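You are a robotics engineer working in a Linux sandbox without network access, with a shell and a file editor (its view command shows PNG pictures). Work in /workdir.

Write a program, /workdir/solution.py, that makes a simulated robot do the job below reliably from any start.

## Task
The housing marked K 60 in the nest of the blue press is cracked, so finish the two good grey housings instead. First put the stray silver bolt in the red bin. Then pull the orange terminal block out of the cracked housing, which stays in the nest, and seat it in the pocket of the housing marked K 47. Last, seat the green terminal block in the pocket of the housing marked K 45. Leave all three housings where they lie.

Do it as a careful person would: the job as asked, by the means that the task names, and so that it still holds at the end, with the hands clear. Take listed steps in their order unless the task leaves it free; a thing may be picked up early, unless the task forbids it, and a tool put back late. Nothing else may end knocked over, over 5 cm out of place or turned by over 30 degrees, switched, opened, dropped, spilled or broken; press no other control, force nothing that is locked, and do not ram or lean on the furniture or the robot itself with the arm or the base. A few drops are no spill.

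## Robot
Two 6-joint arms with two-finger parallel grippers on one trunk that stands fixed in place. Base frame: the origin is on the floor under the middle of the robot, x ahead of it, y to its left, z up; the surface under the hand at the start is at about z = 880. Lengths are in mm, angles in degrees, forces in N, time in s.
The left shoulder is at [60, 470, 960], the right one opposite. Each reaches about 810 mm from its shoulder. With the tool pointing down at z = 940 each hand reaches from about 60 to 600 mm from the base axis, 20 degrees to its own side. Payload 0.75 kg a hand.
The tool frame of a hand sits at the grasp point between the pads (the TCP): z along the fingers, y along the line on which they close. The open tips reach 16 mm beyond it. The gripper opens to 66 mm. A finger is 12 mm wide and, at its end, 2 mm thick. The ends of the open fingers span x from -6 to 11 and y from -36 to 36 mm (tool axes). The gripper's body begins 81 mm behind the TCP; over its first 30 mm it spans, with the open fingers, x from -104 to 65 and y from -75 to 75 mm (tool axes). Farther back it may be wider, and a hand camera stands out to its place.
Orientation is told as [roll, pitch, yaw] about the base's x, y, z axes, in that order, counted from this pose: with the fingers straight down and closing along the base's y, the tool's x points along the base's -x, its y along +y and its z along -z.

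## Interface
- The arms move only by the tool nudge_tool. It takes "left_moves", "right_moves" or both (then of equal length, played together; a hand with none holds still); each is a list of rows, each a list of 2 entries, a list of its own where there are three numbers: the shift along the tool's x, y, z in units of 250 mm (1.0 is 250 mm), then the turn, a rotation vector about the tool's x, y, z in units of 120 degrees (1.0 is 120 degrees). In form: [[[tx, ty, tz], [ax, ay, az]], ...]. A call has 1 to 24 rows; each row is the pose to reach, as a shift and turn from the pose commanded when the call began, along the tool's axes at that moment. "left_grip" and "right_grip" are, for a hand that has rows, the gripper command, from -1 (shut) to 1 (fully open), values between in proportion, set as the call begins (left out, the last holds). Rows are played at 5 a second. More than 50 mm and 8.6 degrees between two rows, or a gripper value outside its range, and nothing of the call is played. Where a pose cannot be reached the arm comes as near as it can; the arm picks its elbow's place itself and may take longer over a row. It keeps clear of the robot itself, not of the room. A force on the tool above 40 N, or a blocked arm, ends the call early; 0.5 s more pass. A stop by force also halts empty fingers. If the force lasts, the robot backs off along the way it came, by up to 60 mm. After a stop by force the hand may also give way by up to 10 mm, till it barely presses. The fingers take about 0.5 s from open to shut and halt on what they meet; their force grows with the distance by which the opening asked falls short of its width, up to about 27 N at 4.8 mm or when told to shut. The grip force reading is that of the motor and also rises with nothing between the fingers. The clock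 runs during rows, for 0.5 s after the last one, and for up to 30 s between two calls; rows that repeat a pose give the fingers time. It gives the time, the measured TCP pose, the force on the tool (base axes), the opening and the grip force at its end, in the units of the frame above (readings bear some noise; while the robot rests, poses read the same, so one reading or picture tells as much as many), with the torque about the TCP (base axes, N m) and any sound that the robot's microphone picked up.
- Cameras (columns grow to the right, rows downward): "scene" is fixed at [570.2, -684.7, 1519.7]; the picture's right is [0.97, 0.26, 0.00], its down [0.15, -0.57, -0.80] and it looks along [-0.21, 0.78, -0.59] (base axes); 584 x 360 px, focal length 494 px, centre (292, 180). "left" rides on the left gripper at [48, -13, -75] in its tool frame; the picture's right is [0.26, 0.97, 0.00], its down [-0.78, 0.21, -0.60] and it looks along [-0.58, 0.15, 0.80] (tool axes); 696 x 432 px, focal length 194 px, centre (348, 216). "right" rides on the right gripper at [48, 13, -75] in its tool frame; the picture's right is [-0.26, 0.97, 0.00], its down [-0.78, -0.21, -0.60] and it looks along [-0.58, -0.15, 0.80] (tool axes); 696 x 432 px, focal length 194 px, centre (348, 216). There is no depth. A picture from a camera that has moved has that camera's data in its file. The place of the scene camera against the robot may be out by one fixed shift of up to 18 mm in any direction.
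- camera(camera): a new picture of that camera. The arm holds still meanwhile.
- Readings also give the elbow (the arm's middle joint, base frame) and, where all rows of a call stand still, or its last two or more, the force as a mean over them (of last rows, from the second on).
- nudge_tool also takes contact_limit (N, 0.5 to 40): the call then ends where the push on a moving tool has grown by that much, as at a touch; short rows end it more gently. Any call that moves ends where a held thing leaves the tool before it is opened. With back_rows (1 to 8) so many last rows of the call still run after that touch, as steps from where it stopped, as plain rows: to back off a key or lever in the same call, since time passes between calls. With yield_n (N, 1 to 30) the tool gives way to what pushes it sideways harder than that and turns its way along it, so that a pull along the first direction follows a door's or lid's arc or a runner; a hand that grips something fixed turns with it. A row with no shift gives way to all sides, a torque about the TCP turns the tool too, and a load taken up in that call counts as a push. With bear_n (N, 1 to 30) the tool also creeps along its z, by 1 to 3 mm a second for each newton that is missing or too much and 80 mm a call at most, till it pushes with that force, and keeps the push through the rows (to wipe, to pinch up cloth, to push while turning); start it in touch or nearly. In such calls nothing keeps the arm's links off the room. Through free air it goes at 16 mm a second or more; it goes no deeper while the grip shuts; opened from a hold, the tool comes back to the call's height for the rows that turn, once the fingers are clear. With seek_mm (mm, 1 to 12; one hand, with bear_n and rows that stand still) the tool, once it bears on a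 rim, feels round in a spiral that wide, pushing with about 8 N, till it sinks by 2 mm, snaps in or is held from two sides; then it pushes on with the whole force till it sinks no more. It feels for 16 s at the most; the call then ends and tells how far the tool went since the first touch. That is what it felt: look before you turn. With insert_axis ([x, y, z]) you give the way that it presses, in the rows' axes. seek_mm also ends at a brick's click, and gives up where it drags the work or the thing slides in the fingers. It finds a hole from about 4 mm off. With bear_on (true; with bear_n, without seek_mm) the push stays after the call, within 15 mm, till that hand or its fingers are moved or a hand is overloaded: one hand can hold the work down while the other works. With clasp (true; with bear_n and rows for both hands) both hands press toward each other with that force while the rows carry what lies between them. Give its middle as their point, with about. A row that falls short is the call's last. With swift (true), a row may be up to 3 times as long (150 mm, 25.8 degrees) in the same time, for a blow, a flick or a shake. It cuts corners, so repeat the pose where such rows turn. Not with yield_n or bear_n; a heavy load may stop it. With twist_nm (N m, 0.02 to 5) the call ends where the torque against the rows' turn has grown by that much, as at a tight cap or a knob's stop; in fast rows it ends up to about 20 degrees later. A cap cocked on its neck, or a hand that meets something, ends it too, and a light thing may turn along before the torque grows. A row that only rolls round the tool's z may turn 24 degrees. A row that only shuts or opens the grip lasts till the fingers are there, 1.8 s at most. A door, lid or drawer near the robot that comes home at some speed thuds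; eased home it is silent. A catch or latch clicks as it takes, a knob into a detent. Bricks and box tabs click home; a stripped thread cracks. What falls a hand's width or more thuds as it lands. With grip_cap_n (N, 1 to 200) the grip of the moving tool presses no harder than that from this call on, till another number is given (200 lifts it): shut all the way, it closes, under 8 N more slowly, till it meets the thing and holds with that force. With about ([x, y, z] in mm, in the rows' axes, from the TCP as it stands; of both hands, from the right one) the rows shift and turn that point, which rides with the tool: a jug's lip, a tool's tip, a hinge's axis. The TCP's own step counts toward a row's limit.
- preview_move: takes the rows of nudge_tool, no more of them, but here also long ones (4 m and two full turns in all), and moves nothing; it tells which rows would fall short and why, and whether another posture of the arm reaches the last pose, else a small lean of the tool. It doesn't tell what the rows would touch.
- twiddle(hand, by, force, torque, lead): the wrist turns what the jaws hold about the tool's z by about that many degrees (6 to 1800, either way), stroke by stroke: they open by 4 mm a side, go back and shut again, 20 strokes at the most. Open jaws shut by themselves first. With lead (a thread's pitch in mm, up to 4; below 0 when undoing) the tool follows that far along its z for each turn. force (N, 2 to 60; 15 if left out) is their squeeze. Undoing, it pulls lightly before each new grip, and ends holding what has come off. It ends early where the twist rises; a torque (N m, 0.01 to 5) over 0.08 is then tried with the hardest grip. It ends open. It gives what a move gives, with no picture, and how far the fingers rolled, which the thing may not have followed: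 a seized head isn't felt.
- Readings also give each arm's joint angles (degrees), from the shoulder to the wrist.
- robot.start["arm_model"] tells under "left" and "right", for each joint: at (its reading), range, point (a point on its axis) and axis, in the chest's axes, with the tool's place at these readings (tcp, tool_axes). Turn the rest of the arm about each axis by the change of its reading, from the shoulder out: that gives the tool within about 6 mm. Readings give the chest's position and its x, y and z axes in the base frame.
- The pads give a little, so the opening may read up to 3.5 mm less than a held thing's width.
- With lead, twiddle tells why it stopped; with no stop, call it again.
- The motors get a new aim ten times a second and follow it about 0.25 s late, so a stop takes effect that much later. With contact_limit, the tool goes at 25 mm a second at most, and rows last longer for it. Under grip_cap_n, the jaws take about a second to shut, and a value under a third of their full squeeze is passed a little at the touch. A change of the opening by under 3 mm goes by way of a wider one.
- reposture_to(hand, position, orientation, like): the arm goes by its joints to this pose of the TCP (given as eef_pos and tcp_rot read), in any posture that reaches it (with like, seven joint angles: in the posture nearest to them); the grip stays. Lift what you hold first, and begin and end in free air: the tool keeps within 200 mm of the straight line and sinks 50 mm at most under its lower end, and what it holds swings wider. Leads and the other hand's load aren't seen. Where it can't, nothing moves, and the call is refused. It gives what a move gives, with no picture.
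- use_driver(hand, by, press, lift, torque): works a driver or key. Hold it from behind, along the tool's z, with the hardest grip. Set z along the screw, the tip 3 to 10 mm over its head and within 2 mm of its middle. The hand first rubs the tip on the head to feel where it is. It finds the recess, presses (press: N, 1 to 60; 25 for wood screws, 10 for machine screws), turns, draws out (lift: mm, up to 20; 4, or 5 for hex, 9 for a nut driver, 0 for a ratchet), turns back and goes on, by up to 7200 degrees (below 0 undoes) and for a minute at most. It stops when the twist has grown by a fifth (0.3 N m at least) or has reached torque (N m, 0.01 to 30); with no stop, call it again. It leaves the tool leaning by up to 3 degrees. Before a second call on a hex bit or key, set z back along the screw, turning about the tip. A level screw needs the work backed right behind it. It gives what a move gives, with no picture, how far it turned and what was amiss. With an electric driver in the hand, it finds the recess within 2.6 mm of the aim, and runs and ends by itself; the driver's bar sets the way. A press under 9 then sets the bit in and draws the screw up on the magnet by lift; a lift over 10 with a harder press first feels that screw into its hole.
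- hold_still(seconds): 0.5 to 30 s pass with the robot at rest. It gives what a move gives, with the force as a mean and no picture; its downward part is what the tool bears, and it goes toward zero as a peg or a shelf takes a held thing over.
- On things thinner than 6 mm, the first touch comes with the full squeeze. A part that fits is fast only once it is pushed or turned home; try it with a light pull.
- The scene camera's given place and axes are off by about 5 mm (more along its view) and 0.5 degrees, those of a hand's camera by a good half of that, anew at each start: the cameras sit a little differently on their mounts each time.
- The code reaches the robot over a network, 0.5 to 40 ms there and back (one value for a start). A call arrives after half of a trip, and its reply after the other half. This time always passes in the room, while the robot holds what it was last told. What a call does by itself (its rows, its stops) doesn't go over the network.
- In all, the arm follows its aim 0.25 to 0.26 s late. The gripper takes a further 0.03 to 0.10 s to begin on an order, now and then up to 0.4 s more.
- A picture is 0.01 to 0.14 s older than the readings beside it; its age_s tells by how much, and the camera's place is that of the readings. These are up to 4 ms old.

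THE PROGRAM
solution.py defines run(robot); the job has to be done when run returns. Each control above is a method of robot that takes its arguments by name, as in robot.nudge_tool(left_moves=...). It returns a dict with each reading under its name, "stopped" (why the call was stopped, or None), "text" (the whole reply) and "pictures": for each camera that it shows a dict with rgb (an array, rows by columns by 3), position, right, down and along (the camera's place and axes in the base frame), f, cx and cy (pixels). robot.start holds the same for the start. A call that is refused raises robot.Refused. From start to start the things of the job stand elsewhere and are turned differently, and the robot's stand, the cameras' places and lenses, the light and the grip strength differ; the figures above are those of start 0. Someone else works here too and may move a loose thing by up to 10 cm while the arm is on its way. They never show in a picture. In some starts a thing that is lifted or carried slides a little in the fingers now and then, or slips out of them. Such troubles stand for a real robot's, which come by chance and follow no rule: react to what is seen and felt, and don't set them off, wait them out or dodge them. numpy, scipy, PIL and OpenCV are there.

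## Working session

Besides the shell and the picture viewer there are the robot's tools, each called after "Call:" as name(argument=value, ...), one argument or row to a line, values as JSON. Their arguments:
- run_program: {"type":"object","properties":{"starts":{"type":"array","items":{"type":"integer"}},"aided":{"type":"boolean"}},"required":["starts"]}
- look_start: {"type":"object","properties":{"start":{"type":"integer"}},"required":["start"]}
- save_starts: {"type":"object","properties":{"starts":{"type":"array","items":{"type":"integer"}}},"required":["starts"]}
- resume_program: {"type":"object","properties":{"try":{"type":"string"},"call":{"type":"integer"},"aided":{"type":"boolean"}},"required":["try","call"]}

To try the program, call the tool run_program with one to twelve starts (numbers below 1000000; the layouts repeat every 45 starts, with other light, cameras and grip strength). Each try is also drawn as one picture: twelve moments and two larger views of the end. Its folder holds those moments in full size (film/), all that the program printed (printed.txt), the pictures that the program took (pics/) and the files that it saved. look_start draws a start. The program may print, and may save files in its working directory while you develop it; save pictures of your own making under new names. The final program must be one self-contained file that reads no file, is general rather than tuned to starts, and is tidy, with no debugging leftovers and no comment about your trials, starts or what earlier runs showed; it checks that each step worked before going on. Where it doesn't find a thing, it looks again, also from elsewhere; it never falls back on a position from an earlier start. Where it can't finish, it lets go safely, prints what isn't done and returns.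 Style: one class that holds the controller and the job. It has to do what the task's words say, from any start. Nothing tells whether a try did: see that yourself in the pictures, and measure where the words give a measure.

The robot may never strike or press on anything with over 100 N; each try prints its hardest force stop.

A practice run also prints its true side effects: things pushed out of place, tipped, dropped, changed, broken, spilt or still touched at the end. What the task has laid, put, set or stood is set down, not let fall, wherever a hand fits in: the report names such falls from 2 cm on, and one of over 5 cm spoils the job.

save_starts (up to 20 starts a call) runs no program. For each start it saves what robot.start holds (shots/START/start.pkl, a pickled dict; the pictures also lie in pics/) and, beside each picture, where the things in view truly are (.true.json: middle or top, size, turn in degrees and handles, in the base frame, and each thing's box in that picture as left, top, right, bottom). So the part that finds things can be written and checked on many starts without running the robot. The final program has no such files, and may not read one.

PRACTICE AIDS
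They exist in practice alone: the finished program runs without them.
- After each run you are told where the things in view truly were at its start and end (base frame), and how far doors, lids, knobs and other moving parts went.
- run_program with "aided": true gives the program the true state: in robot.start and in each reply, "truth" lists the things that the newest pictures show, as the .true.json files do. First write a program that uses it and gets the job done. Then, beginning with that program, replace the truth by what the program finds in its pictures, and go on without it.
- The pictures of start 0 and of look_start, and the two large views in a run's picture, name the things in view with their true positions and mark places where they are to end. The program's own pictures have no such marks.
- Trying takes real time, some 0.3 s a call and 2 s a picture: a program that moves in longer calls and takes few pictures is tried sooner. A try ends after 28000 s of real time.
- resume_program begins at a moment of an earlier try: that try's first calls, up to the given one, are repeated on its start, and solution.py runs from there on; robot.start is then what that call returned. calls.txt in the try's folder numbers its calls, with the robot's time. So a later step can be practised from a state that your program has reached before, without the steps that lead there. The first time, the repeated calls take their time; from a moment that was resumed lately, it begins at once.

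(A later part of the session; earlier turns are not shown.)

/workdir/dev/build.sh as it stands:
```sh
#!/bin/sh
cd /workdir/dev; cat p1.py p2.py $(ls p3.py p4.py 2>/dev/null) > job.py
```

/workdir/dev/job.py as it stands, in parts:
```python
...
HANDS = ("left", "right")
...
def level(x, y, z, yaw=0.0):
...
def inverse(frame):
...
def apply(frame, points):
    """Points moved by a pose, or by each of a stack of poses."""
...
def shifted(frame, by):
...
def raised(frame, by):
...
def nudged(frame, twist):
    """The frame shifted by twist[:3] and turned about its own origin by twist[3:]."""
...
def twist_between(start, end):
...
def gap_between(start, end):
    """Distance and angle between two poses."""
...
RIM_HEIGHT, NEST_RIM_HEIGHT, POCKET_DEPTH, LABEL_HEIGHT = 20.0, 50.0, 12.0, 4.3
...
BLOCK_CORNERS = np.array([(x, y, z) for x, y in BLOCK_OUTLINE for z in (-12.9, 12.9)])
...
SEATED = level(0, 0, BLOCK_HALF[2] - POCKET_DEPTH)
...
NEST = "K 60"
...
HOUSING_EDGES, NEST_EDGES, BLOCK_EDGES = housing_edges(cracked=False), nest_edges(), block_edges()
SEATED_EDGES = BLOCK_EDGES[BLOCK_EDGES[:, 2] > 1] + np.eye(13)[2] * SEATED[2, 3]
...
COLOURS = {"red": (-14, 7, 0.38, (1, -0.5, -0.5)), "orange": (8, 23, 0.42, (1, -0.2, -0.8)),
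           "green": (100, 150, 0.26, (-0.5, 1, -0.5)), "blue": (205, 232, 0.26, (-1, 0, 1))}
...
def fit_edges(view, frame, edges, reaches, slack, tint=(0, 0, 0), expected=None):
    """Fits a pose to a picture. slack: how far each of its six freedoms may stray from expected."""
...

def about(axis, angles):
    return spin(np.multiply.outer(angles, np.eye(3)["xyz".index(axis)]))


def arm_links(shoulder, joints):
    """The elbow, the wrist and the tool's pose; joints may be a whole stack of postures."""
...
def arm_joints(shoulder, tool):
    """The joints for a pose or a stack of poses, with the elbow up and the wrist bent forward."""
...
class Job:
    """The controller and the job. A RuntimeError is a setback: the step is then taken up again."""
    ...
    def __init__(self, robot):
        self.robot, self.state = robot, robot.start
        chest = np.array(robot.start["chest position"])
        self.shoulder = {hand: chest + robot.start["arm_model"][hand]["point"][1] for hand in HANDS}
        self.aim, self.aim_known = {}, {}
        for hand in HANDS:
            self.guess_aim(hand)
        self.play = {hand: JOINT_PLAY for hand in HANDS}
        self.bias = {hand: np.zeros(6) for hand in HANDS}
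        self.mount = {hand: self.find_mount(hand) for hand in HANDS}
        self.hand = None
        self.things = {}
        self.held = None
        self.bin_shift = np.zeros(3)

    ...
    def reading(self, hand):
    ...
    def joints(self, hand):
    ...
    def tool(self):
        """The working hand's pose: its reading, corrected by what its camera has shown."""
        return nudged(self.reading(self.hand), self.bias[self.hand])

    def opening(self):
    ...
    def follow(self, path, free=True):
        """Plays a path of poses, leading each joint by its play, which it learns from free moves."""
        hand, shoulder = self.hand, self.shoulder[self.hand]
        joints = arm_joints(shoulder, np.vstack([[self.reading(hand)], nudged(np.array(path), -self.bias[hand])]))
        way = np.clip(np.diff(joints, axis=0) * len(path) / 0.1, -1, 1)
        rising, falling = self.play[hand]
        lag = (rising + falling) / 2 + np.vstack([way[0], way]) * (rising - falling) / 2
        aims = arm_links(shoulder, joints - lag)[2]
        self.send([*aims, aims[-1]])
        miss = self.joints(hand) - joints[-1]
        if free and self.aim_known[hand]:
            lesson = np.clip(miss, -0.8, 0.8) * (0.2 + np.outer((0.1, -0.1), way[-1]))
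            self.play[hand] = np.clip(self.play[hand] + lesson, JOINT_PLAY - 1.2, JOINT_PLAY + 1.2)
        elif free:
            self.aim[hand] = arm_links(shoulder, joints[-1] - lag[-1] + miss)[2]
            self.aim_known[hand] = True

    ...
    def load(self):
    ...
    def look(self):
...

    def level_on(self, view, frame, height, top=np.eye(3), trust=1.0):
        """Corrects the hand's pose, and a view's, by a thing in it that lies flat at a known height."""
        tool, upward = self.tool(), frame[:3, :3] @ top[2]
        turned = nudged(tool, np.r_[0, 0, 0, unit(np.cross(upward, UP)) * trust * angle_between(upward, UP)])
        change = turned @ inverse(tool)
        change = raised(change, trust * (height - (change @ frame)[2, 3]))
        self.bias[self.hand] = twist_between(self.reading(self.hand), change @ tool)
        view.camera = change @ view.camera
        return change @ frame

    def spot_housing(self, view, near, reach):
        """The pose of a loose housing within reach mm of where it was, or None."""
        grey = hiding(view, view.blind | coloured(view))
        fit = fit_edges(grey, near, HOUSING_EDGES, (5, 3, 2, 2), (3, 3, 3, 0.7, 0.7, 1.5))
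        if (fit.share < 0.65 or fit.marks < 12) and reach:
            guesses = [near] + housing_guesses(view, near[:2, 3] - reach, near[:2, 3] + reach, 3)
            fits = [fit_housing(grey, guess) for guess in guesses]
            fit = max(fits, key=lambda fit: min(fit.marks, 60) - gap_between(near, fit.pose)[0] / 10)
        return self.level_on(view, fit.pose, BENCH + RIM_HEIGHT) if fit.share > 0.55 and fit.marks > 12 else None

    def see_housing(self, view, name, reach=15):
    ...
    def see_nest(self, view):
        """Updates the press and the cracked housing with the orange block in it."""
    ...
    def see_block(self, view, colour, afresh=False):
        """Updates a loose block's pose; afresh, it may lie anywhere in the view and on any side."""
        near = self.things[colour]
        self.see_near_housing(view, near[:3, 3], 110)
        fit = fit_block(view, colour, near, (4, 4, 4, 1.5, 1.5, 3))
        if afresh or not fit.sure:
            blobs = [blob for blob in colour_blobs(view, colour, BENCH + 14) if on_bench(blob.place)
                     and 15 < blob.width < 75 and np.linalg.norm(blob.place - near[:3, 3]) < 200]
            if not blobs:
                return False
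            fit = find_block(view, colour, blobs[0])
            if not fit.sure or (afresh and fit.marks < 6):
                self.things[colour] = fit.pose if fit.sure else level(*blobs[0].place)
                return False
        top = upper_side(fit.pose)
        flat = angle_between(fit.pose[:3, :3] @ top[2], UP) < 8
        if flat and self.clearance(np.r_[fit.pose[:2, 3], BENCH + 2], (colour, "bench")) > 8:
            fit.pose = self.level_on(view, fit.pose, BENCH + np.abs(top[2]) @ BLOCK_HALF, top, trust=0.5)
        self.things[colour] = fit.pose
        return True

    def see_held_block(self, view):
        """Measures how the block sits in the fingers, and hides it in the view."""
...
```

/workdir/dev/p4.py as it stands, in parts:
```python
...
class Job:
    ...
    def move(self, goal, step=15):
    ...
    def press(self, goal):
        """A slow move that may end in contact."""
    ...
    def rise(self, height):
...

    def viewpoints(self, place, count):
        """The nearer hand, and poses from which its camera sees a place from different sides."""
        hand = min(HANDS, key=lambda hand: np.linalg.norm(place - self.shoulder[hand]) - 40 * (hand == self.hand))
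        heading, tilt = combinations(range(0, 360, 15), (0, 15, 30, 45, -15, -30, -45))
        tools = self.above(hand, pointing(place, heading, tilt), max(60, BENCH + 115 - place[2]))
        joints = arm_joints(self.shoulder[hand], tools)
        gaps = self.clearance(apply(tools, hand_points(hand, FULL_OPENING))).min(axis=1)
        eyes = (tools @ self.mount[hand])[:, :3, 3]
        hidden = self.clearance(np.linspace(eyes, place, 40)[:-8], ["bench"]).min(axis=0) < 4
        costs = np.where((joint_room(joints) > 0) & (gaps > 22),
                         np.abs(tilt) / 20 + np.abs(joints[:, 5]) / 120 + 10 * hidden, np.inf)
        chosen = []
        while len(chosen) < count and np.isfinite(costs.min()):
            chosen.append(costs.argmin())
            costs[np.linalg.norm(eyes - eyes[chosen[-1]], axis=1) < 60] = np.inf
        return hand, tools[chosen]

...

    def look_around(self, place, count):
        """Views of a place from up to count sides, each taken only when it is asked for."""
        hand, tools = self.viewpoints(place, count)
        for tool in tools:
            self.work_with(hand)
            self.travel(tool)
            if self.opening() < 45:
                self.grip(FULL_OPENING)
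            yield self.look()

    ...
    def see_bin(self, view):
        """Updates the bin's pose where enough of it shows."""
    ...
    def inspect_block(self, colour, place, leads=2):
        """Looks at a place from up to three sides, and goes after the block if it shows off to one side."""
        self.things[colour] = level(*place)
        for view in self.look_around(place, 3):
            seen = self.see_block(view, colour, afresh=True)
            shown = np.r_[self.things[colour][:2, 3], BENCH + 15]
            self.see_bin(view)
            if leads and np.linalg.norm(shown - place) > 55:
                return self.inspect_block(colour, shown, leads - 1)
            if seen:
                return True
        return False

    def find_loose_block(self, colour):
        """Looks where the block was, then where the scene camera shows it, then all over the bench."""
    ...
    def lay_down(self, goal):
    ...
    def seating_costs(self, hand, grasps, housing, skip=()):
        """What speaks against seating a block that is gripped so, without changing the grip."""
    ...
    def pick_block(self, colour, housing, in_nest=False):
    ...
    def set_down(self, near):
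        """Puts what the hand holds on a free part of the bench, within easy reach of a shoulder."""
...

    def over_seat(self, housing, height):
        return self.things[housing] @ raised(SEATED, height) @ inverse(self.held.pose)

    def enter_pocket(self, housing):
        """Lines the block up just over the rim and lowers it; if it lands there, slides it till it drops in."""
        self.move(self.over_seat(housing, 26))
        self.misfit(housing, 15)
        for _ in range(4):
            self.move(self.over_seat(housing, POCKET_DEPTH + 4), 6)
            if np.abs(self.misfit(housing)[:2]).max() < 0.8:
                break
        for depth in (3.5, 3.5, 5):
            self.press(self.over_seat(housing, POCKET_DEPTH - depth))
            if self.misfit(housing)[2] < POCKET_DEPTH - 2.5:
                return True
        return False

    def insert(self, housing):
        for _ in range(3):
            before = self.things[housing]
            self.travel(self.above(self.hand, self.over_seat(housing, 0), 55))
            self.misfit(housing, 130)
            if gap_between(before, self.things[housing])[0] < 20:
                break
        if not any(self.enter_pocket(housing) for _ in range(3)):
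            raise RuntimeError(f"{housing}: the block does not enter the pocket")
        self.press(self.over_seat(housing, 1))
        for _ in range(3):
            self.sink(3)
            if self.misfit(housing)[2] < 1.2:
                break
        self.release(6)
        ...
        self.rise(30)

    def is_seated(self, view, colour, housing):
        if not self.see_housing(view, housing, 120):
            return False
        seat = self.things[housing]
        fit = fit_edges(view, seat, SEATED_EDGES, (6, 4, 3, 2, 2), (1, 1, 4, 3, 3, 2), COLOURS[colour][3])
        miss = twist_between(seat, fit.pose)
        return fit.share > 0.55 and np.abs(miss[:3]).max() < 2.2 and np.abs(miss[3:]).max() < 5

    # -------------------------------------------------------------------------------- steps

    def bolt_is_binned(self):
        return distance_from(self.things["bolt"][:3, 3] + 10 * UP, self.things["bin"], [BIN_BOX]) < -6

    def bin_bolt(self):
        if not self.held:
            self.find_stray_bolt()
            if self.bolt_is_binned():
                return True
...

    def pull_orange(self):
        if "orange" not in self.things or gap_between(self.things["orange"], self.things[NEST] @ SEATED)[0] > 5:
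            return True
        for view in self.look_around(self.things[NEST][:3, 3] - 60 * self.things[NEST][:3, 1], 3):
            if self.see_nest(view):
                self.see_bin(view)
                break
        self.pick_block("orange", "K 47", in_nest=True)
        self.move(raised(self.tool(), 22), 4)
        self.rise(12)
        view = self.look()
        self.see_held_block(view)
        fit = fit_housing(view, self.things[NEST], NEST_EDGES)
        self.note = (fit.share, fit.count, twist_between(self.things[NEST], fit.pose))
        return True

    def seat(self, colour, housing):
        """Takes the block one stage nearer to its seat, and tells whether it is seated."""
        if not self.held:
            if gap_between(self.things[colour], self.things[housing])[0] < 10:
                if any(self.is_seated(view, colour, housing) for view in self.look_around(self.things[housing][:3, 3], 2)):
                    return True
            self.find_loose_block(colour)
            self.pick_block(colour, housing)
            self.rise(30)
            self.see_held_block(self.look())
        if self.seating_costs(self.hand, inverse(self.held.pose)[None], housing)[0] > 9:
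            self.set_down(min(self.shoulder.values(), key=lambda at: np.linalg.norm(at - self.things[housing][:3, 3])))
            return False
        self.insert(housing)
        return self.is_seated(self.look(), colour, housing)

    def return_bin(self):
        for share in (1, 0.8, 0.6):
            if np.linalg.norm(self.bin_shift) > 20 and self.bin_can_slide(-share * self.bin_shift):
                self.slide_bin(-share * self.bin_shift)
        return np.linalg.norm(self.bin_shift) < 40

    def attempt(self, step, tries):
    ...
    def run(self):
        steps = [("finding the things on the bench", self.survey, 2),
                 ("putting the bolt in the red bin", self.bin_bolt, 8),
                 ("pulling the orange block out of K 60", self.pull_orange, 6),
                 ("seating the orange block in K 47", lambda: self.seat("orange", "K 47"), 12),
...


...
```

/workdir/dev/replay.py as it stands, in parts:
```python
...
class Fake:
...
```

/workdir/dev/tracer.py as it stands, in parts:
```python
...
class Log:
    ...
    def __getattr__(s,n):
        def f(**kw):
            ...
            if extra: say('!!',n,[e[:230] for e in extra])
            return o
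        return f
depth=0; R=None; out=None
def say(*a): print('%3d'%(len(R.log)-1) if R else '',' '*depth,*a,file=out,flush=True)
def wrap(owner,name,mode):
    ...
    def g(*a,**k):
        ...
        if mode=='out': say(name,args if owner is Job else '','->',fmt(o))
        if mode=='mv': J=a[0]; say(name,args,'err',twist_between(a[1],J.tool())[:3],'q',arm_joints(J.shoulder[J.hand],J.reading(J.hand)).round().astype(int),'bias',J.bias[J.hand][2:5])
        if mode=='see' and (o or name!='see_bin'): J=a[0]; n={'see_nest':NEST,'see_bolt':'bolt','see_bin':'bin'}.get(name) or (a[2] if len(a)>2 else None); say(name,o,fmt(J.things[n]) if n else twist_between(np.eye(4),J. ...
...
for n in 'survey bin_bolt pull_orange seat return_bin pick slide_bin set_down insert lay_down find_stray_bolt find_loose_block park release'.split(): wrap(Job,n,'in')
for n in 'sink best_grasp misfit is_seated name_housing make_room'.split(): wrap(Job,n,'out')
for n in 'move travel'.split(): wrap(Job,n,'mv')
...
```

```bash
cd /workdir/dev; cp p4.py p4_v1.bak; python3 - <<'EOF'
import re
s=open('p4.py').read()
s=s.replace('''        self.bias = {hand: np.zeros(6) for hand in HANDS}
''','''        self.offsets = {hand: np.zeros(6) for hand in HANDS}
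        self.doubt = {hand: np.diag(OFFSET_SPREAD ** 2) for hand in HANDS}
''')
s=s.replace('''        return nudged(self.reading(self.hand), self.bias[self.hand])
''','''        return arm_links(self.shoulder[self.hand], self.joints(self.hand) + self.offsets[self.hand])[2]
''')
s=s.replace('''        joints = arm_joints(shoulder, np.vstack([[self.reading(hand)], nudged(np.array(path), -self.bias[hand])]))
''','''        joints = np.vstack([self.joints(hand), arm_joints(shoulder, np.array(path)) - self.offsets[hand]])
''')
a=s.index('    def level_on('); b=s.index('    def spot_housing(')
s=s[:a]+'''    def level_on(self, view, frame, height, top=np.eye(3), noise=(0.7, 0.4, 0.4)):
        """Learns the joints' offsets from a thing that lies flat at a known height; corrects it and the view."""
        hand, before = self.hand, self.tool()
        trials = self.joints(hand) + self.offsets[hand] + np.eye(7, 6, -1)
        frames = arm_links(self.shoulder[hand], trials)[2] @ inverse(before) @ frame
        miss, *others = np.c_[frames[:, 2, 3] - height, np.degrees(frames[:, :2, :3] @ top[2])]
        effect, doubt = np.transpose(others - miss), self.doubt[hand] + np.diag((OFFSET_SPREAD / 25) ** 2)
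        gain = doubt @ effect.T @ inverse(effect @ doubt @ effect.T + np.diag(np.square(noise)))
        self.offsets[hand], self.doubt[hand] = self.offsets[hand] - gain @ miss, doubt - gain @ effect @ doubt
        change = self.tool() @ inverse(before)
        view.camera = change @ view.camera
        return change @ frame

'''+s[b:]
s=s.replace("top, trust=0.5)","top, noise=(2.5, 1.5, 1.5))")
open('p4.py','w').write(s)
s=open('p3.py').read()
s=s.replace('''

def about(axis''','''# How far the joints may truly be from their readings.
OFFSET_SPREAD = np.array([1.0, 1.2, 1.8, 2.5, 2.5, 2.5])


def about(axis''',1)
open('p3.py','w').write(s)
EOF
sed -n 1,22p p3.py; cp job.py job_v1.py; sh build.sh
cat > t15.py <<'EOF'
# innovations of the offset filter on recorded runs
import job_v1 as old, job as new, pickle, numpy as np, cv2, sys
from replay import load, Fake
np.set_printoptions(suppress=True,linewidth=220,precision=1)
def at(run,i):
    log=load(run); J=old.Job.__new__(old.Job); vars(J).update(pickle.loads(log[i][2]['snap'])); J.robot=Fake(log[i][2]); J.robot.start=log[0][2]; k=i
    while 'left_eef_pos' not in log[k][2]: k-=1
    J.state=log[k][2]; return J
off={h:np.zeros(6) for h in new.HANDS}; dbt={h:np.diag(new.OFFSET_SPREAD**2) for h in new.HANDS}
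def add(run,calls,name,true):
    for i in calls:
        J=at(run,i); v=J.look()
        if J.held: J.see_held_block(v)
        if name not in J.things: J.things[name]=true
        ok=J.see_nest(v) if name==old.NEST else J.see_housing(v,name,60)
        if not ok: continue
        rel=old.inverse(J.tool())@J.things[name]
        N=new.Job.__new__(new.Job); vars(N).update(vars(J)); N.offsets=off; N.doubt=dbt
        f=N.tool()@rel; g=N.level_on(v,f,true[2,3])
        print(J.hand[0],name,J.joints(J.hand).round(),'pre',new.twist_between(true,f),'post',new.twist_between(true,g),off[J.hand])
add('014_start8',[8,173,175,179,185],'K 45',new.level(375,171,900,-55))
add('017_start8',[3,5,10,109,111,113],'K 45',new.level(374,171,900,-55))
add('013_start8',[11,13,15,18,23,29],'K 47',new.level(418,-209-50,900,-90))
add('013_start8',[47,49,52],old.NEST,new.level(658,-78,930,-90))
add('013_start8',[96,98],'K 47',new.level(418,-209-50,900,-90))
EOF
python3 t15.py | sed 's/  */ /g'
```

```text
# -------------------------------------------------------------------------------------- arms

UPPER_ARM, FOREARM, HAND_LENGTH = 305.85, 300.0, 199.7
FINGERS_DOWN = np.diag([-1.0, 1.0, -1.0])
FINGERTIP = np.array([3.0, 0.0, 16.0])
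FULL_OPENING = 66.0
# Joints: waist, shoulder (from upright), elbow, forearm roll, wrist bend, wrist roll.
JOINTS_LOW = np.array([-110, -60, 17, -150, 18, -168])
JOINTS_HIGH = np.array([110, 79, 150, 150, 118, 168])
# How far friction and weight keep each joint from its aim, after it has turned up or down.
JOINT_PLAY = np.array([[-0.18, 0.15, -0.4, -0.15, -0.2, -0.12], [0.18, 2.5, 0.55, 0.15, 0.25, 0.12]])
# How far the joints may truly be from their readings.
OFFSET_SPREAD = np.array([1.0, 1.2, 1.8, 2.5, 2.5, 2.5])


def about(axis, angles):
    return spin(np.multiply.outer(angles, np.eye(3)["xyz".index(axis)]))


def arm_links(shoulder, joints):
l K 45 [-43. 35. 55. 0. 90. 2.] pre [ 5.4 9.1 -0.2 3.5 -0.8 -2.5] post [ 0.7 -9. 0.8 0.1 -0. -2.5] [ 0. -0.1 -0.3 -3. -1.3 0. ]
l K 45 [-45. 27. 64. 3. 89. -0.] pre [ -0. -10.3 1. 0.3 -0.1 -2.3] post [ -1.4 -10. 0.4 0.2 0. -2.3] [-0. -0.3 0.2 -3.2 -1.6 -0. ]
l K 45 [-44. 27. 66. 3. 89. -90.] pre [-1. -9.6 0.3 0.1 -0.1 -2.3] post [-1.5 -9.7 0.1 0.1 -0.1 -2.3] [-0. -0.4 0.3 -3.2 -1.6 0. ]
l K 45 [-46. 35. 53. 6. 101. -36.] pre [ -1.4 -10.4 0.2 0.1 0.9 -2.4] post [ 0.4 -10.5 0.1 0.1 0.4 -0.4] [ 0. -0.3 0.2 -3.1 -1.8 -1.9]
l K 45 [-43. 46. 34. -1. 116. -19.] pre [ 0.5 -10. -0.7 0.9 0.4 -0.5] post [ 1. -10.6 -0.2 0.4 0.4 -1.7] [ 0.1 -0.6 0.6 -3.1 -2.1 -0.6]
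l K 45 [-45. 28. 65. 3. 89. 0.] pre [ 1. -9.9 1. -0. 0.3 -1.7] post [ 0.6 -8.7 0.4 0. 0.2 -1.8] [ 0.1 -0.9 1. -3. -2.3 -0.5]
l K 45 [-49. 42. 46. 11. 107. 66.] pre [ 0.6 -8.7 -0.1 0.3 -0. -2. ] post [ 0.5 -9. -0. 0.2 -0. -2. ] [ 0.1 -0.9 1. -3.1 -2.4 -0.4]
l K 45 [-48. 39. 60. 11. 96. 64.] pre [-0.2 -8.4 -0. -0.3 -0.3 -1.9] post [-0.4 -8.1 -0.1 -0.2 -0.2 -2.2] [ 0.1 -0.9 1. -3. -2.3 -0.2]
l K 45 [-25. 38. 65. -32. 94. -55.] pre [ 1.4 -7.9 0.1 -0.2 -1.1 -1. ] post [-0.3 -8.3 0.3 0.2 -0.5 -0.4] [ 0. -0.8 1.1 -3.2 -2.2 -1.2]
l K 45 [-26. 38. 72. -34. 88. -51.] pre [-0.6 -7.4 0.3 0.1 -0.3 -0.3] post [-0.8 -7.4 0.2 0.1 -0.2 -0.3] [-0. -0.8 1.1 -3.2 -2.1 -1.2]
l K 45 [-26. 40. 71. -33. 88. -51.] pre [-0.6 -7.3 0.3 -0. -0.1 -0.4] post [-0.6 -7.2 0.1 0. -0.1 -0.4] [-0. -0.8 1.1 -3.2 -2.1 -1.2]
r K 47 [26. 23. 71. 1. 85. -4.] pre [ 1.5 5.2 0.2 1.5 0.1 -3.8] post [ 1.8 -2.8 0.1 0. 0. -3.6] [ 0. -0.1 -0. -1.3 0.6 -0. ]
r K 47 [30. 23. 72. 2. 84. -0.] pre [ 0.3 -3.8 0.5 0.1 -0. -3.7] post [ 0.2 -3.9 0.2 0. 0. -3.7] [-0. -0.1 0. -1.3 0.6 0. ]
r K 47 [ 30. 22. 73. 2. 83. -90.] pre [-1. -4.5 0.2 -0.5 -0. -3.7] post [-1.1 -3.5 0.1 -0.3 -0. -3.8] [ 0. -0.1 0. -1.2 0.5 0.1]
r K 47 [30. 22. 73. 1. 84. 90.] pre [ 0.8 -3.9 -0. -0.2 -0.4 -3.8] post [ 0.1 -3.7 -0.1 -0.1 -0.3 -3.8] [-0. -0.1 0. -1.1 0.6 0.1]
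r K 47 [ 32. 21. 87. 9. 58. -26.] pre [-4.2 -1.1 -0.3 0.5 0.9 -3.4] post [-1.1 -2. 0.1 0.1 0.2 -0.9] [-0. -0.1 0.1 -1.1 0.5 -2.5]
r K 47 [ 33. 27. 89. 10. 52. -30.] pre [-1. -1.7 0.2 0.1 0.1 -0.9] post [-0.4 -1.5 0.1 0.1 0.1 -0.7] [-0. 0. -0.1 -1.1 0.6 -2.7]
r K 60 [38. 40. 58. -7. 37. 13.] pre [ 0.4 -3.2 1.3 0.4 -0.2 -1.3] post [ 0.7 -3.1 0.2 0.1 -0.2 -1.1] [-0. 0.2 -0.3 -1.1 0.8 -3.1]
r K 60 [ 45. 53. 36. -43. 54. 60.] pre [ 1.1 -3.9 1.9 0.4 0. -1. ] post [ 1.4 -3.5 0.4 0.1 0.1 -0.8] [-0. 0.6 -0.7 -1. 0.9 -3.5]
r K 60 [ 43. 57. 36. -41. 49. 60.] pre [ 0.8 -3.1 -0. 0. 0.2 -0.9] post [ 1. -3. 0. 0. 0.1 -0.9] [-0. 0.6 -0.8 -1. 0.9 -3.5]
r K 47 [ 22. 18. 87. 18. 69. -70.] pre [ 1.4 -1. -0.8 -0.3 0.3 0.1] post [ 2.9 0.2 -0.1 -0.2 0.2 0.2] [-0. 0.8 -1.1 -0.9 0.9 -3.7]
r K 47 [ 23. 22. 87. 18. 67. -70.] pre [ 2.9 0.4 -0.3 -0.1 0.3 0.2] post [ 3.4 0.6 -0.1 -0. 0.2 0.2] [-0. 0.8 -1.1 -0.9 0.9 -3.8]
```

```bash
cd /workdir/dev; python3 - <<'EOF'
import pickle
L=pickle.load(open('/workdir/runs/011_start0/log.pkl','rb'))
e=L[0]
o=e[2] if isinstance(e,tuple) else e
print(type(e)); 
t=o.get('truth'); print(type(t))
import json; print(json.dumps(t)[:1800])
EOF
```

```text
<class 'tuple'>
<class 'list'>
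[{"name": "bolt", "centre": [411.0, -170.0, 888.0], "size": [58.0, 20.0, 17.0], "yaw": -155.0, "tilt": 60, "foot_top_z": [875.0, 902.0]}, {"name": "red reject bin", "centre": [468.0, -52.0, 920.0], "size": [190.0, 190.0, 80.0], "yaw": -94.0, "tilt": 0, "foot_top_z": [880.0, 960.0]}, {"name": "terminal block", "centre": [658.0, -28.0, 931.0], "size": [37.0, 27.0, 26.0], "yaw": -90.0, "tilt": 0, "foot_top_z": [918.0, 944.0]}, {"name": "K 47 pocket", "top": [418.0, -209.0, 888.0], "size": [39.0, 29.0], "yaw": -90.0}, {"name": "terminal block", "centre": [621.0, 72.0, 893.0], "size": [37.0, 27.0, 26.0], "yaw": -59.0, "tilt": 0, "foot_top_z": [880.0, 906.0]}, {"name": "K 45 pocket", "top": [276.0, 158.0, 888.0], "size": [39.0, 29.0], "yaw": -3.0}, {"name": "switch housing", "centre": [299.0, 169.0, 892.0], "size": [110.0, 80.0, 24.0], "yaw": -3.0, "tilt": 0, "foot_top_z": [880.0, 904.0]}, {"name": "switch housing", "centre": [430.0, -231.0, 892.0], "size": [110.0, 80.0, 24.0], "yaw": -90.0, "tilt": 0, "foot_top_z": [880.0, 904.0]}, {"name": "press lever", "centre": [679.0, -32.0, 1196.0], "handles": [[656.0, -32.0, 1262.0]], "moves": "turns", "axis": [0.0, -1.0, 0.0], "pivot": [714.0, -45.0, 1097.0], "now": -0.0, "shut_open": [0.0, 70.0]}, {"name": "press ram", "centre": [684.0, -77.0, 1074.0], "moves": "slides", "axis": [0.0, 0.0, -1.0], "now": -0.0, "shut_open": [-1.0, 52.0]}]
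```

```bash
cd /workdir/dev; python3 - <<'EOF'
s=open('p4.py').read()
def rep(a,b,n=1):
    global s
    assert s.count(a)>=1,a
    s=s.replace(a,b) if n==0 else s.replace(a,b,n)
def between(a,b,new):
    global s
    i=s.index(a); j=s.index(b,i); s=s[:i]+new+s[j:]
rep('def viewpoints(self, place, count):','def viewpoints(self, place, count, spread):')
rep('axis=1) < 60] = np.inf','axis=1) < spread] = np.inf')
rep('def look_around(self, place, count):','def look_around(self, place, count, spread=60):')
rep('self.viewpoints(place, count)','self.viewpoints(place, count, spread)')
rep('''        for view in self.look_around(place, 3):
            seen = self.see_block''','''        for view in self.look_around(place, 3, spread=115):
            seen = self.see_block''')
between('    def over_seat(','    def insert(','''    def over_seat(self, housing, height, aside=(0, 0)):
        return self.things[housing] @ shifted(SEATED, (*aside, height)) @ inverse(self.held.pose)

    def depth_in(self, housing):
        """How far the highest corner of the held block's underside is below the pocket's rim."""
        return -apply(nudged(SEATED, self.misfit(housing)), BLOCK_CORNERS[::2])[:, 2].max()

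    def enter_pocket(self, housing, aside):
        """Lines the block up just over the rim and lowers it; tells whether it went in."""
        for _ in range(4):
            self.move(self.over_seat(housing, POCKET_DEPTH + 4, aside), 6)
            misfit = self.misfit(housing)
            if np.abs(misfit[:2] - aside).max() < 0.8 and np.abs(misfit[3:]).max() < 2.5:
                break
        self.press(self.over_seat(housing, POCKET_DEPTH - 3.5, aside))
        if self.depth_in(housing) < 1.2:
            return False
        self.press(self.over_seat(housing, POCKET_DEPTH - 7, aside))
        return self.depth_in(housing) > 3.5

''')
rep('''        if not any(self.enter_pocket(housing) for _ in range(3)):
''','''        self.move(self.over_seat(housing, 26))
        self.misfit(housing, 15)
        asides = [(0, 0)] * 3 + [(0.8, 0), (-0.8, 0), (0, 0.8), (0, -0.8), *product((1, -1), repeat=2)]
        if not any(self.enter_pocket(housing, aside) for aside in asides):
''')
between('    def is_seated(','    # ------','''    def is_seated(self, view, colour, housing):
        if not (self.see_nest(view) if housing == NEST else self.see_housing(view, housing, 120)):
            return False
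        seat = self.things[housing]
        fit = fit_edges(view, seat, SEATED_EDGES, (6, 4, 3, 2, 2), (1, 1, 4, 3, 3, 2), COLOURS[colour][3])
        miss = twist_between(seat, fit.pose)
        return fit.share > 0.55 and np.abs(miss[:3]).max() < 2.2 and np.abs(miss[3:]).max() < 5

    def look_into(self, housing, count):
        return self.look_around(apply(self.things[housing], (0, -60 * (housing == NEST), 0)), count)

    def sits_in(self, colour, housing):
        """Whether a block that was last seen at a housing is seated in it."""
        near = np.linalg.norm((self.things[colour] - self.things[housing])[:2, 3]) < 60
        return near and any(self.is_seated(view, colour, housing) for view in self.look_into(housing, 2))

''')
between('    def pull_orange(','    def return_bin(','''    def pull_orange(self):
        if self.held or gap_between(self.things["orange"], self.things[NEST] @ SEATED)[0] > 5:
            return True
        for view in self.look_into(NEST, 3):
            if self.see_nest(view):
                self.see_bin(view)
                break
        self.pick_block("orange", "K 47", in_nest=True)
        start, nest = self.tool(), self.things[NEST]
        self.move(raised(start, 18), 4)
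        view = self.look()
        self.see_held_block(view)
        stayed, lifted = (fit_edges(view, frame, NEST_EDGES, (4, 3, 2, 2), [1.5] * 6).count
                          for frame in (nest, self.tool() @ inverse(start) @ nest))
        if lifted > stayed + 15:
            self.lay_down(start)
            raise RuntimeError("the cracked housing came up with the block")
        self.rise(16)
        return True

    def seat(self, colour, housing):
        """Takes the block one stage nearer to its seat, and tells whether it is seated."""
        if not self.held and self.sits_in(colour, housing):
            return True
        if not self.held and colour == "orange" and self.sits_in(colour, NEST):
            self.pull_orange()
        if not self.held:
            self.find_loose_block(colour)
            self.pick_block(colour, housing)
            self.rise(30)
            self.see_held_block(self.look())
        if self.seating_costs(self.hand, inverse(self.held.pose)[None], housing)[0] > 9:
            self.set_down(min(self.shoulder.values(), key=lambda at: np.linalg.norm(at - self.things[housing][:3, 3])))
            return False
        self.insert(housing)
        return self.is_seated(self.look(), colour, housing)

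''')
rep('self.bin_bolt, 8)','self.bin_bolt, 14)'); rep('self.pull_orange, 6)','self.pull_orange, 8)'); rep('), 12)','), 20)',0)
open('p4.py','w').write(s)
t=open('tracer.py').read()
t=t.replace("'bias',J.bias[J.hand][2:5])",")")
t=t.replace("'sink best_grasp misfit is_seated","'sink best_grasp misfit depth_in is_seated")
t=t.replace('''            return o
        return f
depth''','''            for x in (o.get('truth') or []) if n=='camera' else []:
                if 'centre' in x and 'yaw' in x:
                    key=np.r_[x['centre'],x['yaw'],x['tilt']]; old=SEEN.setdefault(x['name'],[])
                    J=s.job; inhand=J.held and np.linalg.norm((J.tool()@J.held.pose)[:3,3]-key[:3])<30
                    if not inhand and all(np.abs(key-k).max()>2.5 for k in old):
                        if len(s.log)>3: say('TRUE',x['name'],key.astype(int))
                        old.append(key)
            return o
        return f
SEEN={}
depth''')
open('tracer.py','w').write(t)
EOF
grep -n ", 20)" p4.py; sh build.sh; python3 -c "import job"
```

```text
118:        for cruise in BENCH + np.arange(35 if self.held else 105, 230, 20):
635:        self.move(raised(self.tool(), 20), 7)
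756:                 ("seating the orange block in K 47", lambda: self.seat("orange", "K 47"), 20),
757:                 ("seating the green block in K 45", lambda: self.seat("green", "K 45"), 20)]
```

Call:
run_program(
  starts=[0,12,21,9],
  aided=true,
)

```text
start 0: the program ran to its end; ended at 468 s after 330 calls; force stops 9, the hardest at 40 N; side effects: none; picture: runs/019_start0/film.png
truly, at the start (base frame, mm): bolt middle [411.0, -170.0, 888.0], turned -155.0 degrees; red reject bin middle [468.0, -52.0, 920.0], turned -94.0 degrees; terminal block middle [658.0, -28.0, 931.0], turned -90.0 degrees; K 47 pocket top [418.0, -209.0, 888.0], turned -90.0 degrees; terminal block middle [621.0, 72.0, 893.0], turned -59.0 degrees; K 45 pocket top [276.0, 158.0, 888.0], turned -3.0 degrees; switch housing middle [299.0, 169.0, 892.0], turned -3.0 degrees; switch housing middle [430.0, -231.0, 892.0], turned -90.0 degrees; press lever middle [679.0, -32.0, 1196.0], turned to -0.0 degrees (shut 0.0, open 70.0); press ram middle [684.0, -77.0, 1074.0], slid to -0.0 (shut -1.0, open 52.0)
truly, at the end (base frame, mm): bolt middle [461.0, 12.0, 892.0], turned 90.0 degrees; red reject bin middle [458.0, 0.0, 920.0], turned -94.0 degrees; terminal block middle [419.0, -208.0, 901.0], turned -89.0 degrees; K 47 pocket top [418.0, -209.0, 888.0], turned -90.0 degrees; terminal block middle [248.0, 166.0, 901.0], turned -4.0 degrees; K 45 pocket top [247.0, 166.0, 888.0], turned -4.0 degrees; test fixture clamp middle [638.0, -513.0, 1064.0], turned to 0.0 degrees (shut 90.0, open 0.0); test fixture clamp spindle middle [638.0, -498.0, 1044.0], slid to 0.0 (shut 0.0, open 8.0); switch housing middle [430.0, -231.0, 892.0], turned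 -90.0 degrees; switch housing middle [270.0, 177.0, 892.0], turned -4.0 degrees; test fixture tilting table middle [693.0, -487.0, 1010.0], turned to 0.0 degrees (shut 0.0, open 65.0)
truly, parts that move: press lever turns from 0 (shut) to 70 (open) degrees: -0 at the start, -0 to -0 on the way, -0 at the end; press ram slides from -1 (shut) to 52 (open) mm: -0 at the start, -0 to -0 on the way, -0 at the end; test fixture tilting table turns from 0 (shut) to 65 (open) degrees: 0 at the start, 0 to 0 on the way, 0 at the end; marking die slides from 0 (shut) to 11 (open) mm: -0 at the start, -0 to -0 on the way, -0 at the end; test fixture clamp spindle slides from 0 (shut) to 8 (open) mm: 0 at the start, 0 to 0 on the way, 0 at the end; test fixture clamp turns from 90 (shut) to 0 (open) degrees: 0 at the start, 0 to 0 on the way, 0 at the end
Setback: stopped in row 10 (left hand): the force on the tool passed its limit at 40 N (the readings are from after the stop); the commanded pose is now the measured one
Setback: stopped in row 8 (left hand): the force on the tool passed its limit at 40 N (the readings are from after the stop); the commanded pose is now the measured one
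Setback: stopped in row 3 (left hand): the force on the tool passed its limit at 40 N (the readings are from after the stop); the commanded pose is now the measured one
Setback: stopped in row 3 (left hand): the force on the tool passed its limit at 40 N (the readings are from after the stop); the commanded pose is now the measured one
Setback: stopped in row 24 (left hand): the force on the tool passed its limit at 40 N (the readings are from after the stop); the commanded pose is now the measured one
Setback: stopped in row 14 (left hand): the force on the tool passed its limit at 40 N (the readings are from after the stop); the commanded pose is now the measured one
Setback: stopped in row 8 (left hand): the force on the tool passed its limit at 40 N (the readings are from after the stop); the commanded pose is now the measured one
Setback: stopped in row 5 (left hand): the force on the tool passed its limit at 40 N (the readings are from after the stop); the commanded pose is now the measured one
Setback: stopped in row 11 (left hand): the force on the tool passed its limit at 40 N (the readings are from after the stop); the commanded pose is now the measured one
Setback: green: no settled plan for a grip
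Setback: K 45: block and pocket are not both in sight
Setback: K 45: block and pocket are not both in sight
The job is done.

start 12: the program ran to its end; ended at 287 s after 244 calls; force stops 0; side effects: none; picture: runs/019_start12/film.png
truly, at the start (base frame, mm): bolt middle [424.0, -160.0, 899.0], turned -117.0 degrees; red reject bin middle [448.0, -36.0, 920.0], turned 158.0 degrees; terminal block middle [658.0, -28.0, 931.0], turned -90.0 degrees; K 47 pocket top [418.0, -209.0, 888.0], turned -90.0 degrees; terminal block middle [634.0, 288.0, 893.0], turned -175.0 degrees; K 45 pocket top [453.0, 233.0, 888.0], turned 171.0 degrees; switch housing middle [429.0, 224.0, 892.0], turned 171.0 degrees; switch housing middle [430.0, -231.0, 892.0], turned -90.0 degrees; press lever middle [679.0, -32.0, 1196.0], turned to -0.0 degrees (shut 0.0, open 70.0); press ram middle [684.0, -77.0, 1074.0], slid to -0.0 (shut -1.0, open 52.0)
truly, at the end (base frame, mm): bolt middle [448.0, -23.0, 892.0], turned -145.0 degrees; red reject bin middle [462.0, -18.0, 920.0], turned 157.0 degrees; terminal block middle [419.0, -206.0, 901.0], turned -90.0 degrees; K 47 pocket top [419.0, -207.0, 888.0], turned -90.0 degrees; terminal block middle [453.0, 231.0, 901.0], turned 171.0 degrees; K 45 pocket top [452.0, 232.0, 888.0], turned 171.0 degrees; test fixture clamp middle [638.0, -513.0, 1064.0], turned to 0.0 degrees (shut 90.0, open 0.0); switch housing middle [431.0, -229.0, 892.0], turned -90.0 degrees; switch housing middle [429.0, 223.0, 892.0], turned 171.0 degrees; test fixture tilting table middle [693.0, -487.0, 1010.0], turned to 0.0 degrees (shut 0.0, open 65.0)
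truly, parts that move: press lever turns from 0 (shut) to 70 (open) degrees: -0 at the start, -0 to -0 on the way, -0 at the end; press ram slides from -1 (shut) to 52 (open) mm: -0 at the start, -0 to -0 on the way, -0 at the end; test fixture tilting table turns from 0 (shut) to 65 (open) degrees: 0 at the start, 0 to 0 on the way, 0 at the end; marking die slides from 0 (shut) to 11 (open) mm: -0 at the start, -0 to -0 on the way, -0 at the end; test fixture clamp turns from 90 (shut) to 0 (open) degrees: 0 at the start, 0 to 0 on the way, 0 at the end
Setback: K 47: block and pocket are not both in sight
The job is done.

start 21: the program ran to its end; ended at 5147 s after 2107 calls; force stops 0; side effects: none; picture: runs/019_start21/film.png
truly, at the start (base frame, mm): bolt middle [421.0, -171.0, 904.0], turned -102.0 degrees; red reject bin middle [431.0, -47.0, 920.0], turned 171.0 degrees; terminal block middle [658.0, -28.0, 931.0], turned -90.0 degrees; K 47 pocket top [418.0, -209.0, 888.0], turned -90.0 degrees; terminal block middle [533.0, 127.0, 893.0], turned 17.0 degrees; K 45 pocket top [512.0, 253.0, 888.0], turned 41.0 degrees; switch housing middle [430.0, -231.0, 892.0], turned -90.0 degrees; switch housing middle [521.0, 277.0, 892.0], turned 41.0 degrees; press ram middle [684.0, -77.0, 1074.0], slid to -0.0 (shut -1.0, open 52.0); press lever middle [679.0, -32.0, 1196.0], turned to -0.0 degrees (shut 0.0, open 70.0)
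truly, at the end (base frame, mm): bolt middle [422.0, -164.0, 908.0], turned 104.0 degrees; red reject bin middle [431.0, -47.0, 920.0], turned 171.0 degrees; terminal block middle [658.0, -28.0, 931.0], turned -90.0 degrees; K 47 pocket top [418.0, -211.0, 888.0], turned -90.0 degrees; terminal block middle [533.0, 127.0, 893.0], turned 17.0 degrees; K 45 pocket top [512.0, 253.0, 888.0], turned 41.0 degrees; test fixture clamp middle [638.0, -513.0, 1064.0], turned to 0.0 degrees (shut 90.0, open 0.0); switch housing middle [430.0, -233.0, 892.0], turned -90.0 degrees; switch housing middle [521.0, 277.0, 892.0], turned 41.0 degrees; test fixture tilting table middle [693.0, -487.0, 1010.0], turned to 0.0 degrees (shut 0.0, open 65.0)
truly, parts that move: press ram slides from -1 (shut) to 52 (open) mm: -0 at the start, -0 to -0 on the way, -0 at the end; press lever turns from 0 (shut) to 70 (open) degrees: -0 at the start, -0 to -0 on the way, -0 at the end; test fixture tilting table turns from 0 (shut) to 65 (open) degrees: 0 at the start, 0 to 0 on the way, 0 at the end; marking die slides from 0 (shut) to 11 (open) mm: -0 at the start, -0 to -0 on the way, -0 at the end; test fixture clamp spindle slides from 0 (shut) to 8 (open) mm: 0 at the start, 0 to 0 on the way, 0 at the end; test fixture clamp turns from 90 (shut) to 0 (open) degrees: 0 at the start, 0 to 0 on the way, 0 at the end; test fixture clamp pad slides from 0 (shut) to 3 (open) mm: -0 at the start, -0 to -0 on the way, -0 at the end
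Setback: bolt: slipped out of the fingers
Setback: the bolt is not to be seen
Setback: the bolt is not to be seen
Setback: the bolt is not to be seen
Setback: the bolt is not to be seen
Setback: the bolt is not to be seen
Setback: the bolt is not to be seen
Setback: the bolt is not to be seen
Setback: the bolt is not to be seen
Setback: the bolt is not to be seen
Setback: the bolt is not to be seen
Setback: the bolt is not to be seen
Setback: the bolt is not to be seen
Setback: the bolt is not to be seen
Not done: putting the bolt in the red bin; pulling the orange block out of K 60; seating the orange block in K 47; seating the green block in K 45

start 9: the program ran to its end; ended at 221 s after 160 calls; force stops 0; side effects: none; picture: runs/019_start9/film.png
truly, at the start (base frame, mm): bolt middle [424.0, -60.0, 899.0], turned -118.0 degrees; red reject bin middle [326.0, 73.0, 920.0], turned 154.0 degrees; terminal block middle [658.0, 72.0, 931.0], turned -90.0 degrees; K 47 pocket top [418.0, -109.0, 888.0], turned -90.0 degrees; terminal block middle [590.0, 278.0, 893.0], turned -107.0 degrees; K 45 pocket top [409.0, 246.0, 888.0], turned 90.0 degrees; switch housing middle [397.0, 268.0, 892.0], turned 90.0 degrees; switch housing middle [430.0, -131.0, 892.0], turned -90.0 degrees; press ram middle [684.0, 23.0, 1074.0], slid to -0.0 (shut -1.0, open 52.0); press lever middle [679.0, 68.0, 1196.0], turned to -0.0 degrees (shut 0.0, open 70.0)
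truly, at the end (base frame, mm): bolt middle [370.0, 109.0, 890.0], turned -145.0 degrees; red reject bin middle [367.0, 108.0, 920.0], turned 159.0 degrees; terminal block middle [417.0, -109.0, 901.0], turned -89.0 degrees; K 47 pocket top [416.0, -109.0, 888.0], turned -89.0 degrees; terminal block middle [409.0, 245.0, 901.0], turned 89.0 degrees; K 45 pocket top [409.0, 246.0, 888.0], turned 89.0 degrees; switch housing middle [397.0, 268.0, 892.0], turned 89.0 degrees; test fixture clamp middle [638.0, -413.0, 1064.0], turned to 0.0 degrees (shut 90.0, open 0.0); test fixture tilting table middle [693.0, -387.0, 1010.0], turned to 0.0 degrees (shut 0.0, open 65.0); switch housing middle [428.0, -131.0, 892.0], turned -89.0 degrees
truly, parts that move: press ram slides from -1 (shut) to 52 (open) mm: -0 at the start, -0 to -0 on the way, -0 at the end; press lever turns from 0 (shut) to 70 (open) degrees: -0 at the start, -0 to -0 on the way, -0 at the end; test fixture clamp turns from 90 (shut) to 0 (open) degrees: 0 at the start, 0 to 0 on the way, 0 at the end; test fixture tilting table turns from 0 (shut) to 65 (open) degrees: 0 at the start, 0 to 0 on the way, 0 at the end; marking die slides from 0 (shut) to 11 (open) mm: -0 at the start, -0 to -0 on the way, -0 at the end
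The job is done.
```

```bash
cd /workdir; grep -n "TRUE\|XX\|> s\|> p[ui]\|> bin\|> ret\|> ins\|make_room" runs/019_start0/trace.txt | sed 's/  */ /g' | cut -d: -f2- | cut -c1-120
```

```text
 0 > survey t=0
 8 TRUE cracked housing [670 -50 922 -90 0]
 8 TRUE batch card [720 190 880 -86 0]
 11 > bin_bolt t=31
 18 > pick bolt (bolt) t=44
 18 > slide_bin [ 0. 65. 0.] t=44
 18 > pick bin () t=44
 20 TRUE red reject bin [452 3 920 -93 0]
 36 TRUE red reject bin [455 66 920 -94 0]
 36 make_room bolt {hand=right pose=<22 7 7.6 y180 t156> opening=20.00 cost=6.25} inf (bolt) -> True
 60 TRUE bolt [459 78 892 90 60]
 60 > pull_orange t=97
 64 TRUE yellow screw tray [930 -40 890 -90 0]
 64 TRUE rubber stamp [910 90 919 -90 0]
 64 TRUE ink pad [900 230 888 -90 0]
 64 > pick orange (orange,K 60) t=106
 64 > slide_bin [ 0. 45. 0.] t=106
 64 > pick bin () t=106
 85 TRUE bolt [459 121 892 89 60]
 85 TRUE red reject bin [456 109 920 -95 0]
 85 make_room orange {hand=right pose=<1 -13 18.4 y-86 t115> opening=52.33 cost=8.53} inf (orange,K 60) -> True
 89 TRUE cap screw [921 -51 889 -91 16]
 89 TRUE cap screw [938 -42 889 -95 16]
102 > seat orange K 47 t=158
102 > set_down [ 60.1 -470.3 959.8] t=158
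108 > seat orange K 47 t=172
110 TRUE terminal block [ 345 -97 893 -119 0]
110 find_block -> {pose=<349 -98 891.2 y-119 t4> share=0.76 count=87 marks=17.37 cover=0.94 score=1.99 sure=True}
110 > pick orange (orange) t=177
124 > insert K 47 t=190
145 TRUE terminal block [ 419 -208 901 -89 0]
145 > seat green K 45 t=210
150 find_block -> {pose=<622 77 892.6 y-59 t1> share=0.77 count=89 marks=22.68 cover=0.93 score=2.08 sure=True}
150 > pick green (green) t=222
150 make_room green {hand=left pose=<-12 0 18.2 y-0 t145> opening=40.60 cost=0.32} 16.25 (green) -> False
152 XX travel stopped in row 10 (left hand): the force on the tool passed its limit at 40 N (the readings are from after
153 > seat green K 45 t=228
155 XX travel stopped in row 8 (left hand): the force on the tool passed its limit at 40 N (the readings are from after 
155 > seat green K 45 t=232
157 XX travel stopped in row 3 (left hand): the force on the tool passed its limit at 40 N (the readings are from after 
157 > seat green K 45 t=235
159 XX travel stopped in row 3 (left hand): the force on the tool passed its limit at 40 N (the readings are from after 
159 > seat green K 45 t=238
161 find_block -> {pose=<622 77 893.1 y-59 t1> share=0.79 count=91 marks=27.00 cover=0.94 score=2.18 sure=True}
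161 > pick green (green) t=239
161 make_room green {hand=left pose=<-12 0 18.2 y-0 t145> opening=40.60 cost=0.31} 15.74 (green) -> False
163 XX travel stopped in row 24 (left hand): the force on the tool passed its limit at 40 N (the readings are from after
163 > seat green K 45 t=247
165 XX travel stopped in row 14 (left hand): the force on the tool passed its limit at 40 N (the readings are from after
165 > seat green K 45 t=252
167 XX travel stopped in row 8 (left hand): the force on the tool passed its limit at 40 N (the readings are from after 
167 > seat green K 45 t=256
169 find_block -> {pose=<622 77 892.9 y-59 t1> share=0.77 count=88 marks=24.37 cover=0.94 score=2.11 sure=True}
169 > pick green (green) t=257
169 make_room green {hand=left pose=<-12 0 18.2 y-0 t145> opening=40.60 cost=0.31} 15.62 (green) -> False
172 TRUE cap screw [958 -41 889 -94 16]
172 make_room green {hand=left pose=<-12 0 18.2 y-0 t145> opening=40.60 cost=0.00} 12.35 (green) -> False
175 XX travel stopped in row 5 (left hand): the force on the tool passed its limit at 40 N (the readings are from after 
175 > seat green K 45 t=275
177 XX travel stopped in row 11 (left hand): the force on the tool passed its limit at 40 N (the readings are from after
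177 > seat green K 45 t=280
179 find_block -> {pose=<621 78 892.3 y-59 t1> share=0.78 count=90 marks=22.68 cover=0.94 score=2.10 sure=True}
179 > pick green (green) t=281
179 make_room green {hand=left pose=<-12 0 18.2 y-0 t145> opening=40.60 cost=0.31} 15.88 (green) -> False
182 make_room green {hand=left pose=<-12 0 18.2 y-0 t145> opening=40.60 cost=-0.00} 17.16 (green) -> False
185 > slide_bin [-41.6 17.2 0. ] t=299
185 > pick bin () t=299
205 TRUE bolt [417 139 892 90 60]
205 TRUE red reject bin [414 127 920 -95 0]
205 TRUE switch housing [267 178 892 -5 0]
205 make_room green {hand=left pose=<-12 0 18.2 y-0 t145> opening=40.60 cost=0.38} 3.52 (green) -> True
207 XX pick green: no settled plan for a grip
207 > seat green K 45 t=326
210 find_block -> {pose=<621 78 891.8 y-58 t0> share=0.77 count=89 marks=25.36 cover=0.94 score=2.14 sure=True}
210 > pick green (green) t=329
228 > insert K 45 t=344
233 XX misfit K 45: block and pocket are not both in sight
234 > seat green K 45 t=356
234 > insert K 45 t=356
266 TRUE bolt [420 139 892 90 60]
266 TRUE red reject bin [417 127 920 -95 0]
266 TRUE switch housing [270 177 892 -4 0]
266 XX misfit K 45: block and pocket are not both in sight
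267 > seat green K 45 t=382
267 > set_down [ 60.1 469.7 959.8] t=382
274 > seat green K 45 t=399
278 TRUE terminal block [313 252 893 120 0]
278 find_block -> {pose=<310 255 890.1 y120 t1> share=0.77 count=82 marks=20.97 cover=0.87 score=1.98 sure=True}
278 > pick green (green) t=406
292 > insert K 45 t=420
312 TRUE terminal block [248 166 901 -4 0]
312 > return_bin t=442
312 > slide_bin [ 42.1 -126.7 -0. ] t=442
312 > pick bin () t=442
328 TRUE bolt [461 12 892 90 60]
328 TRUE red reject bin [458 0 920 -94 0]
```

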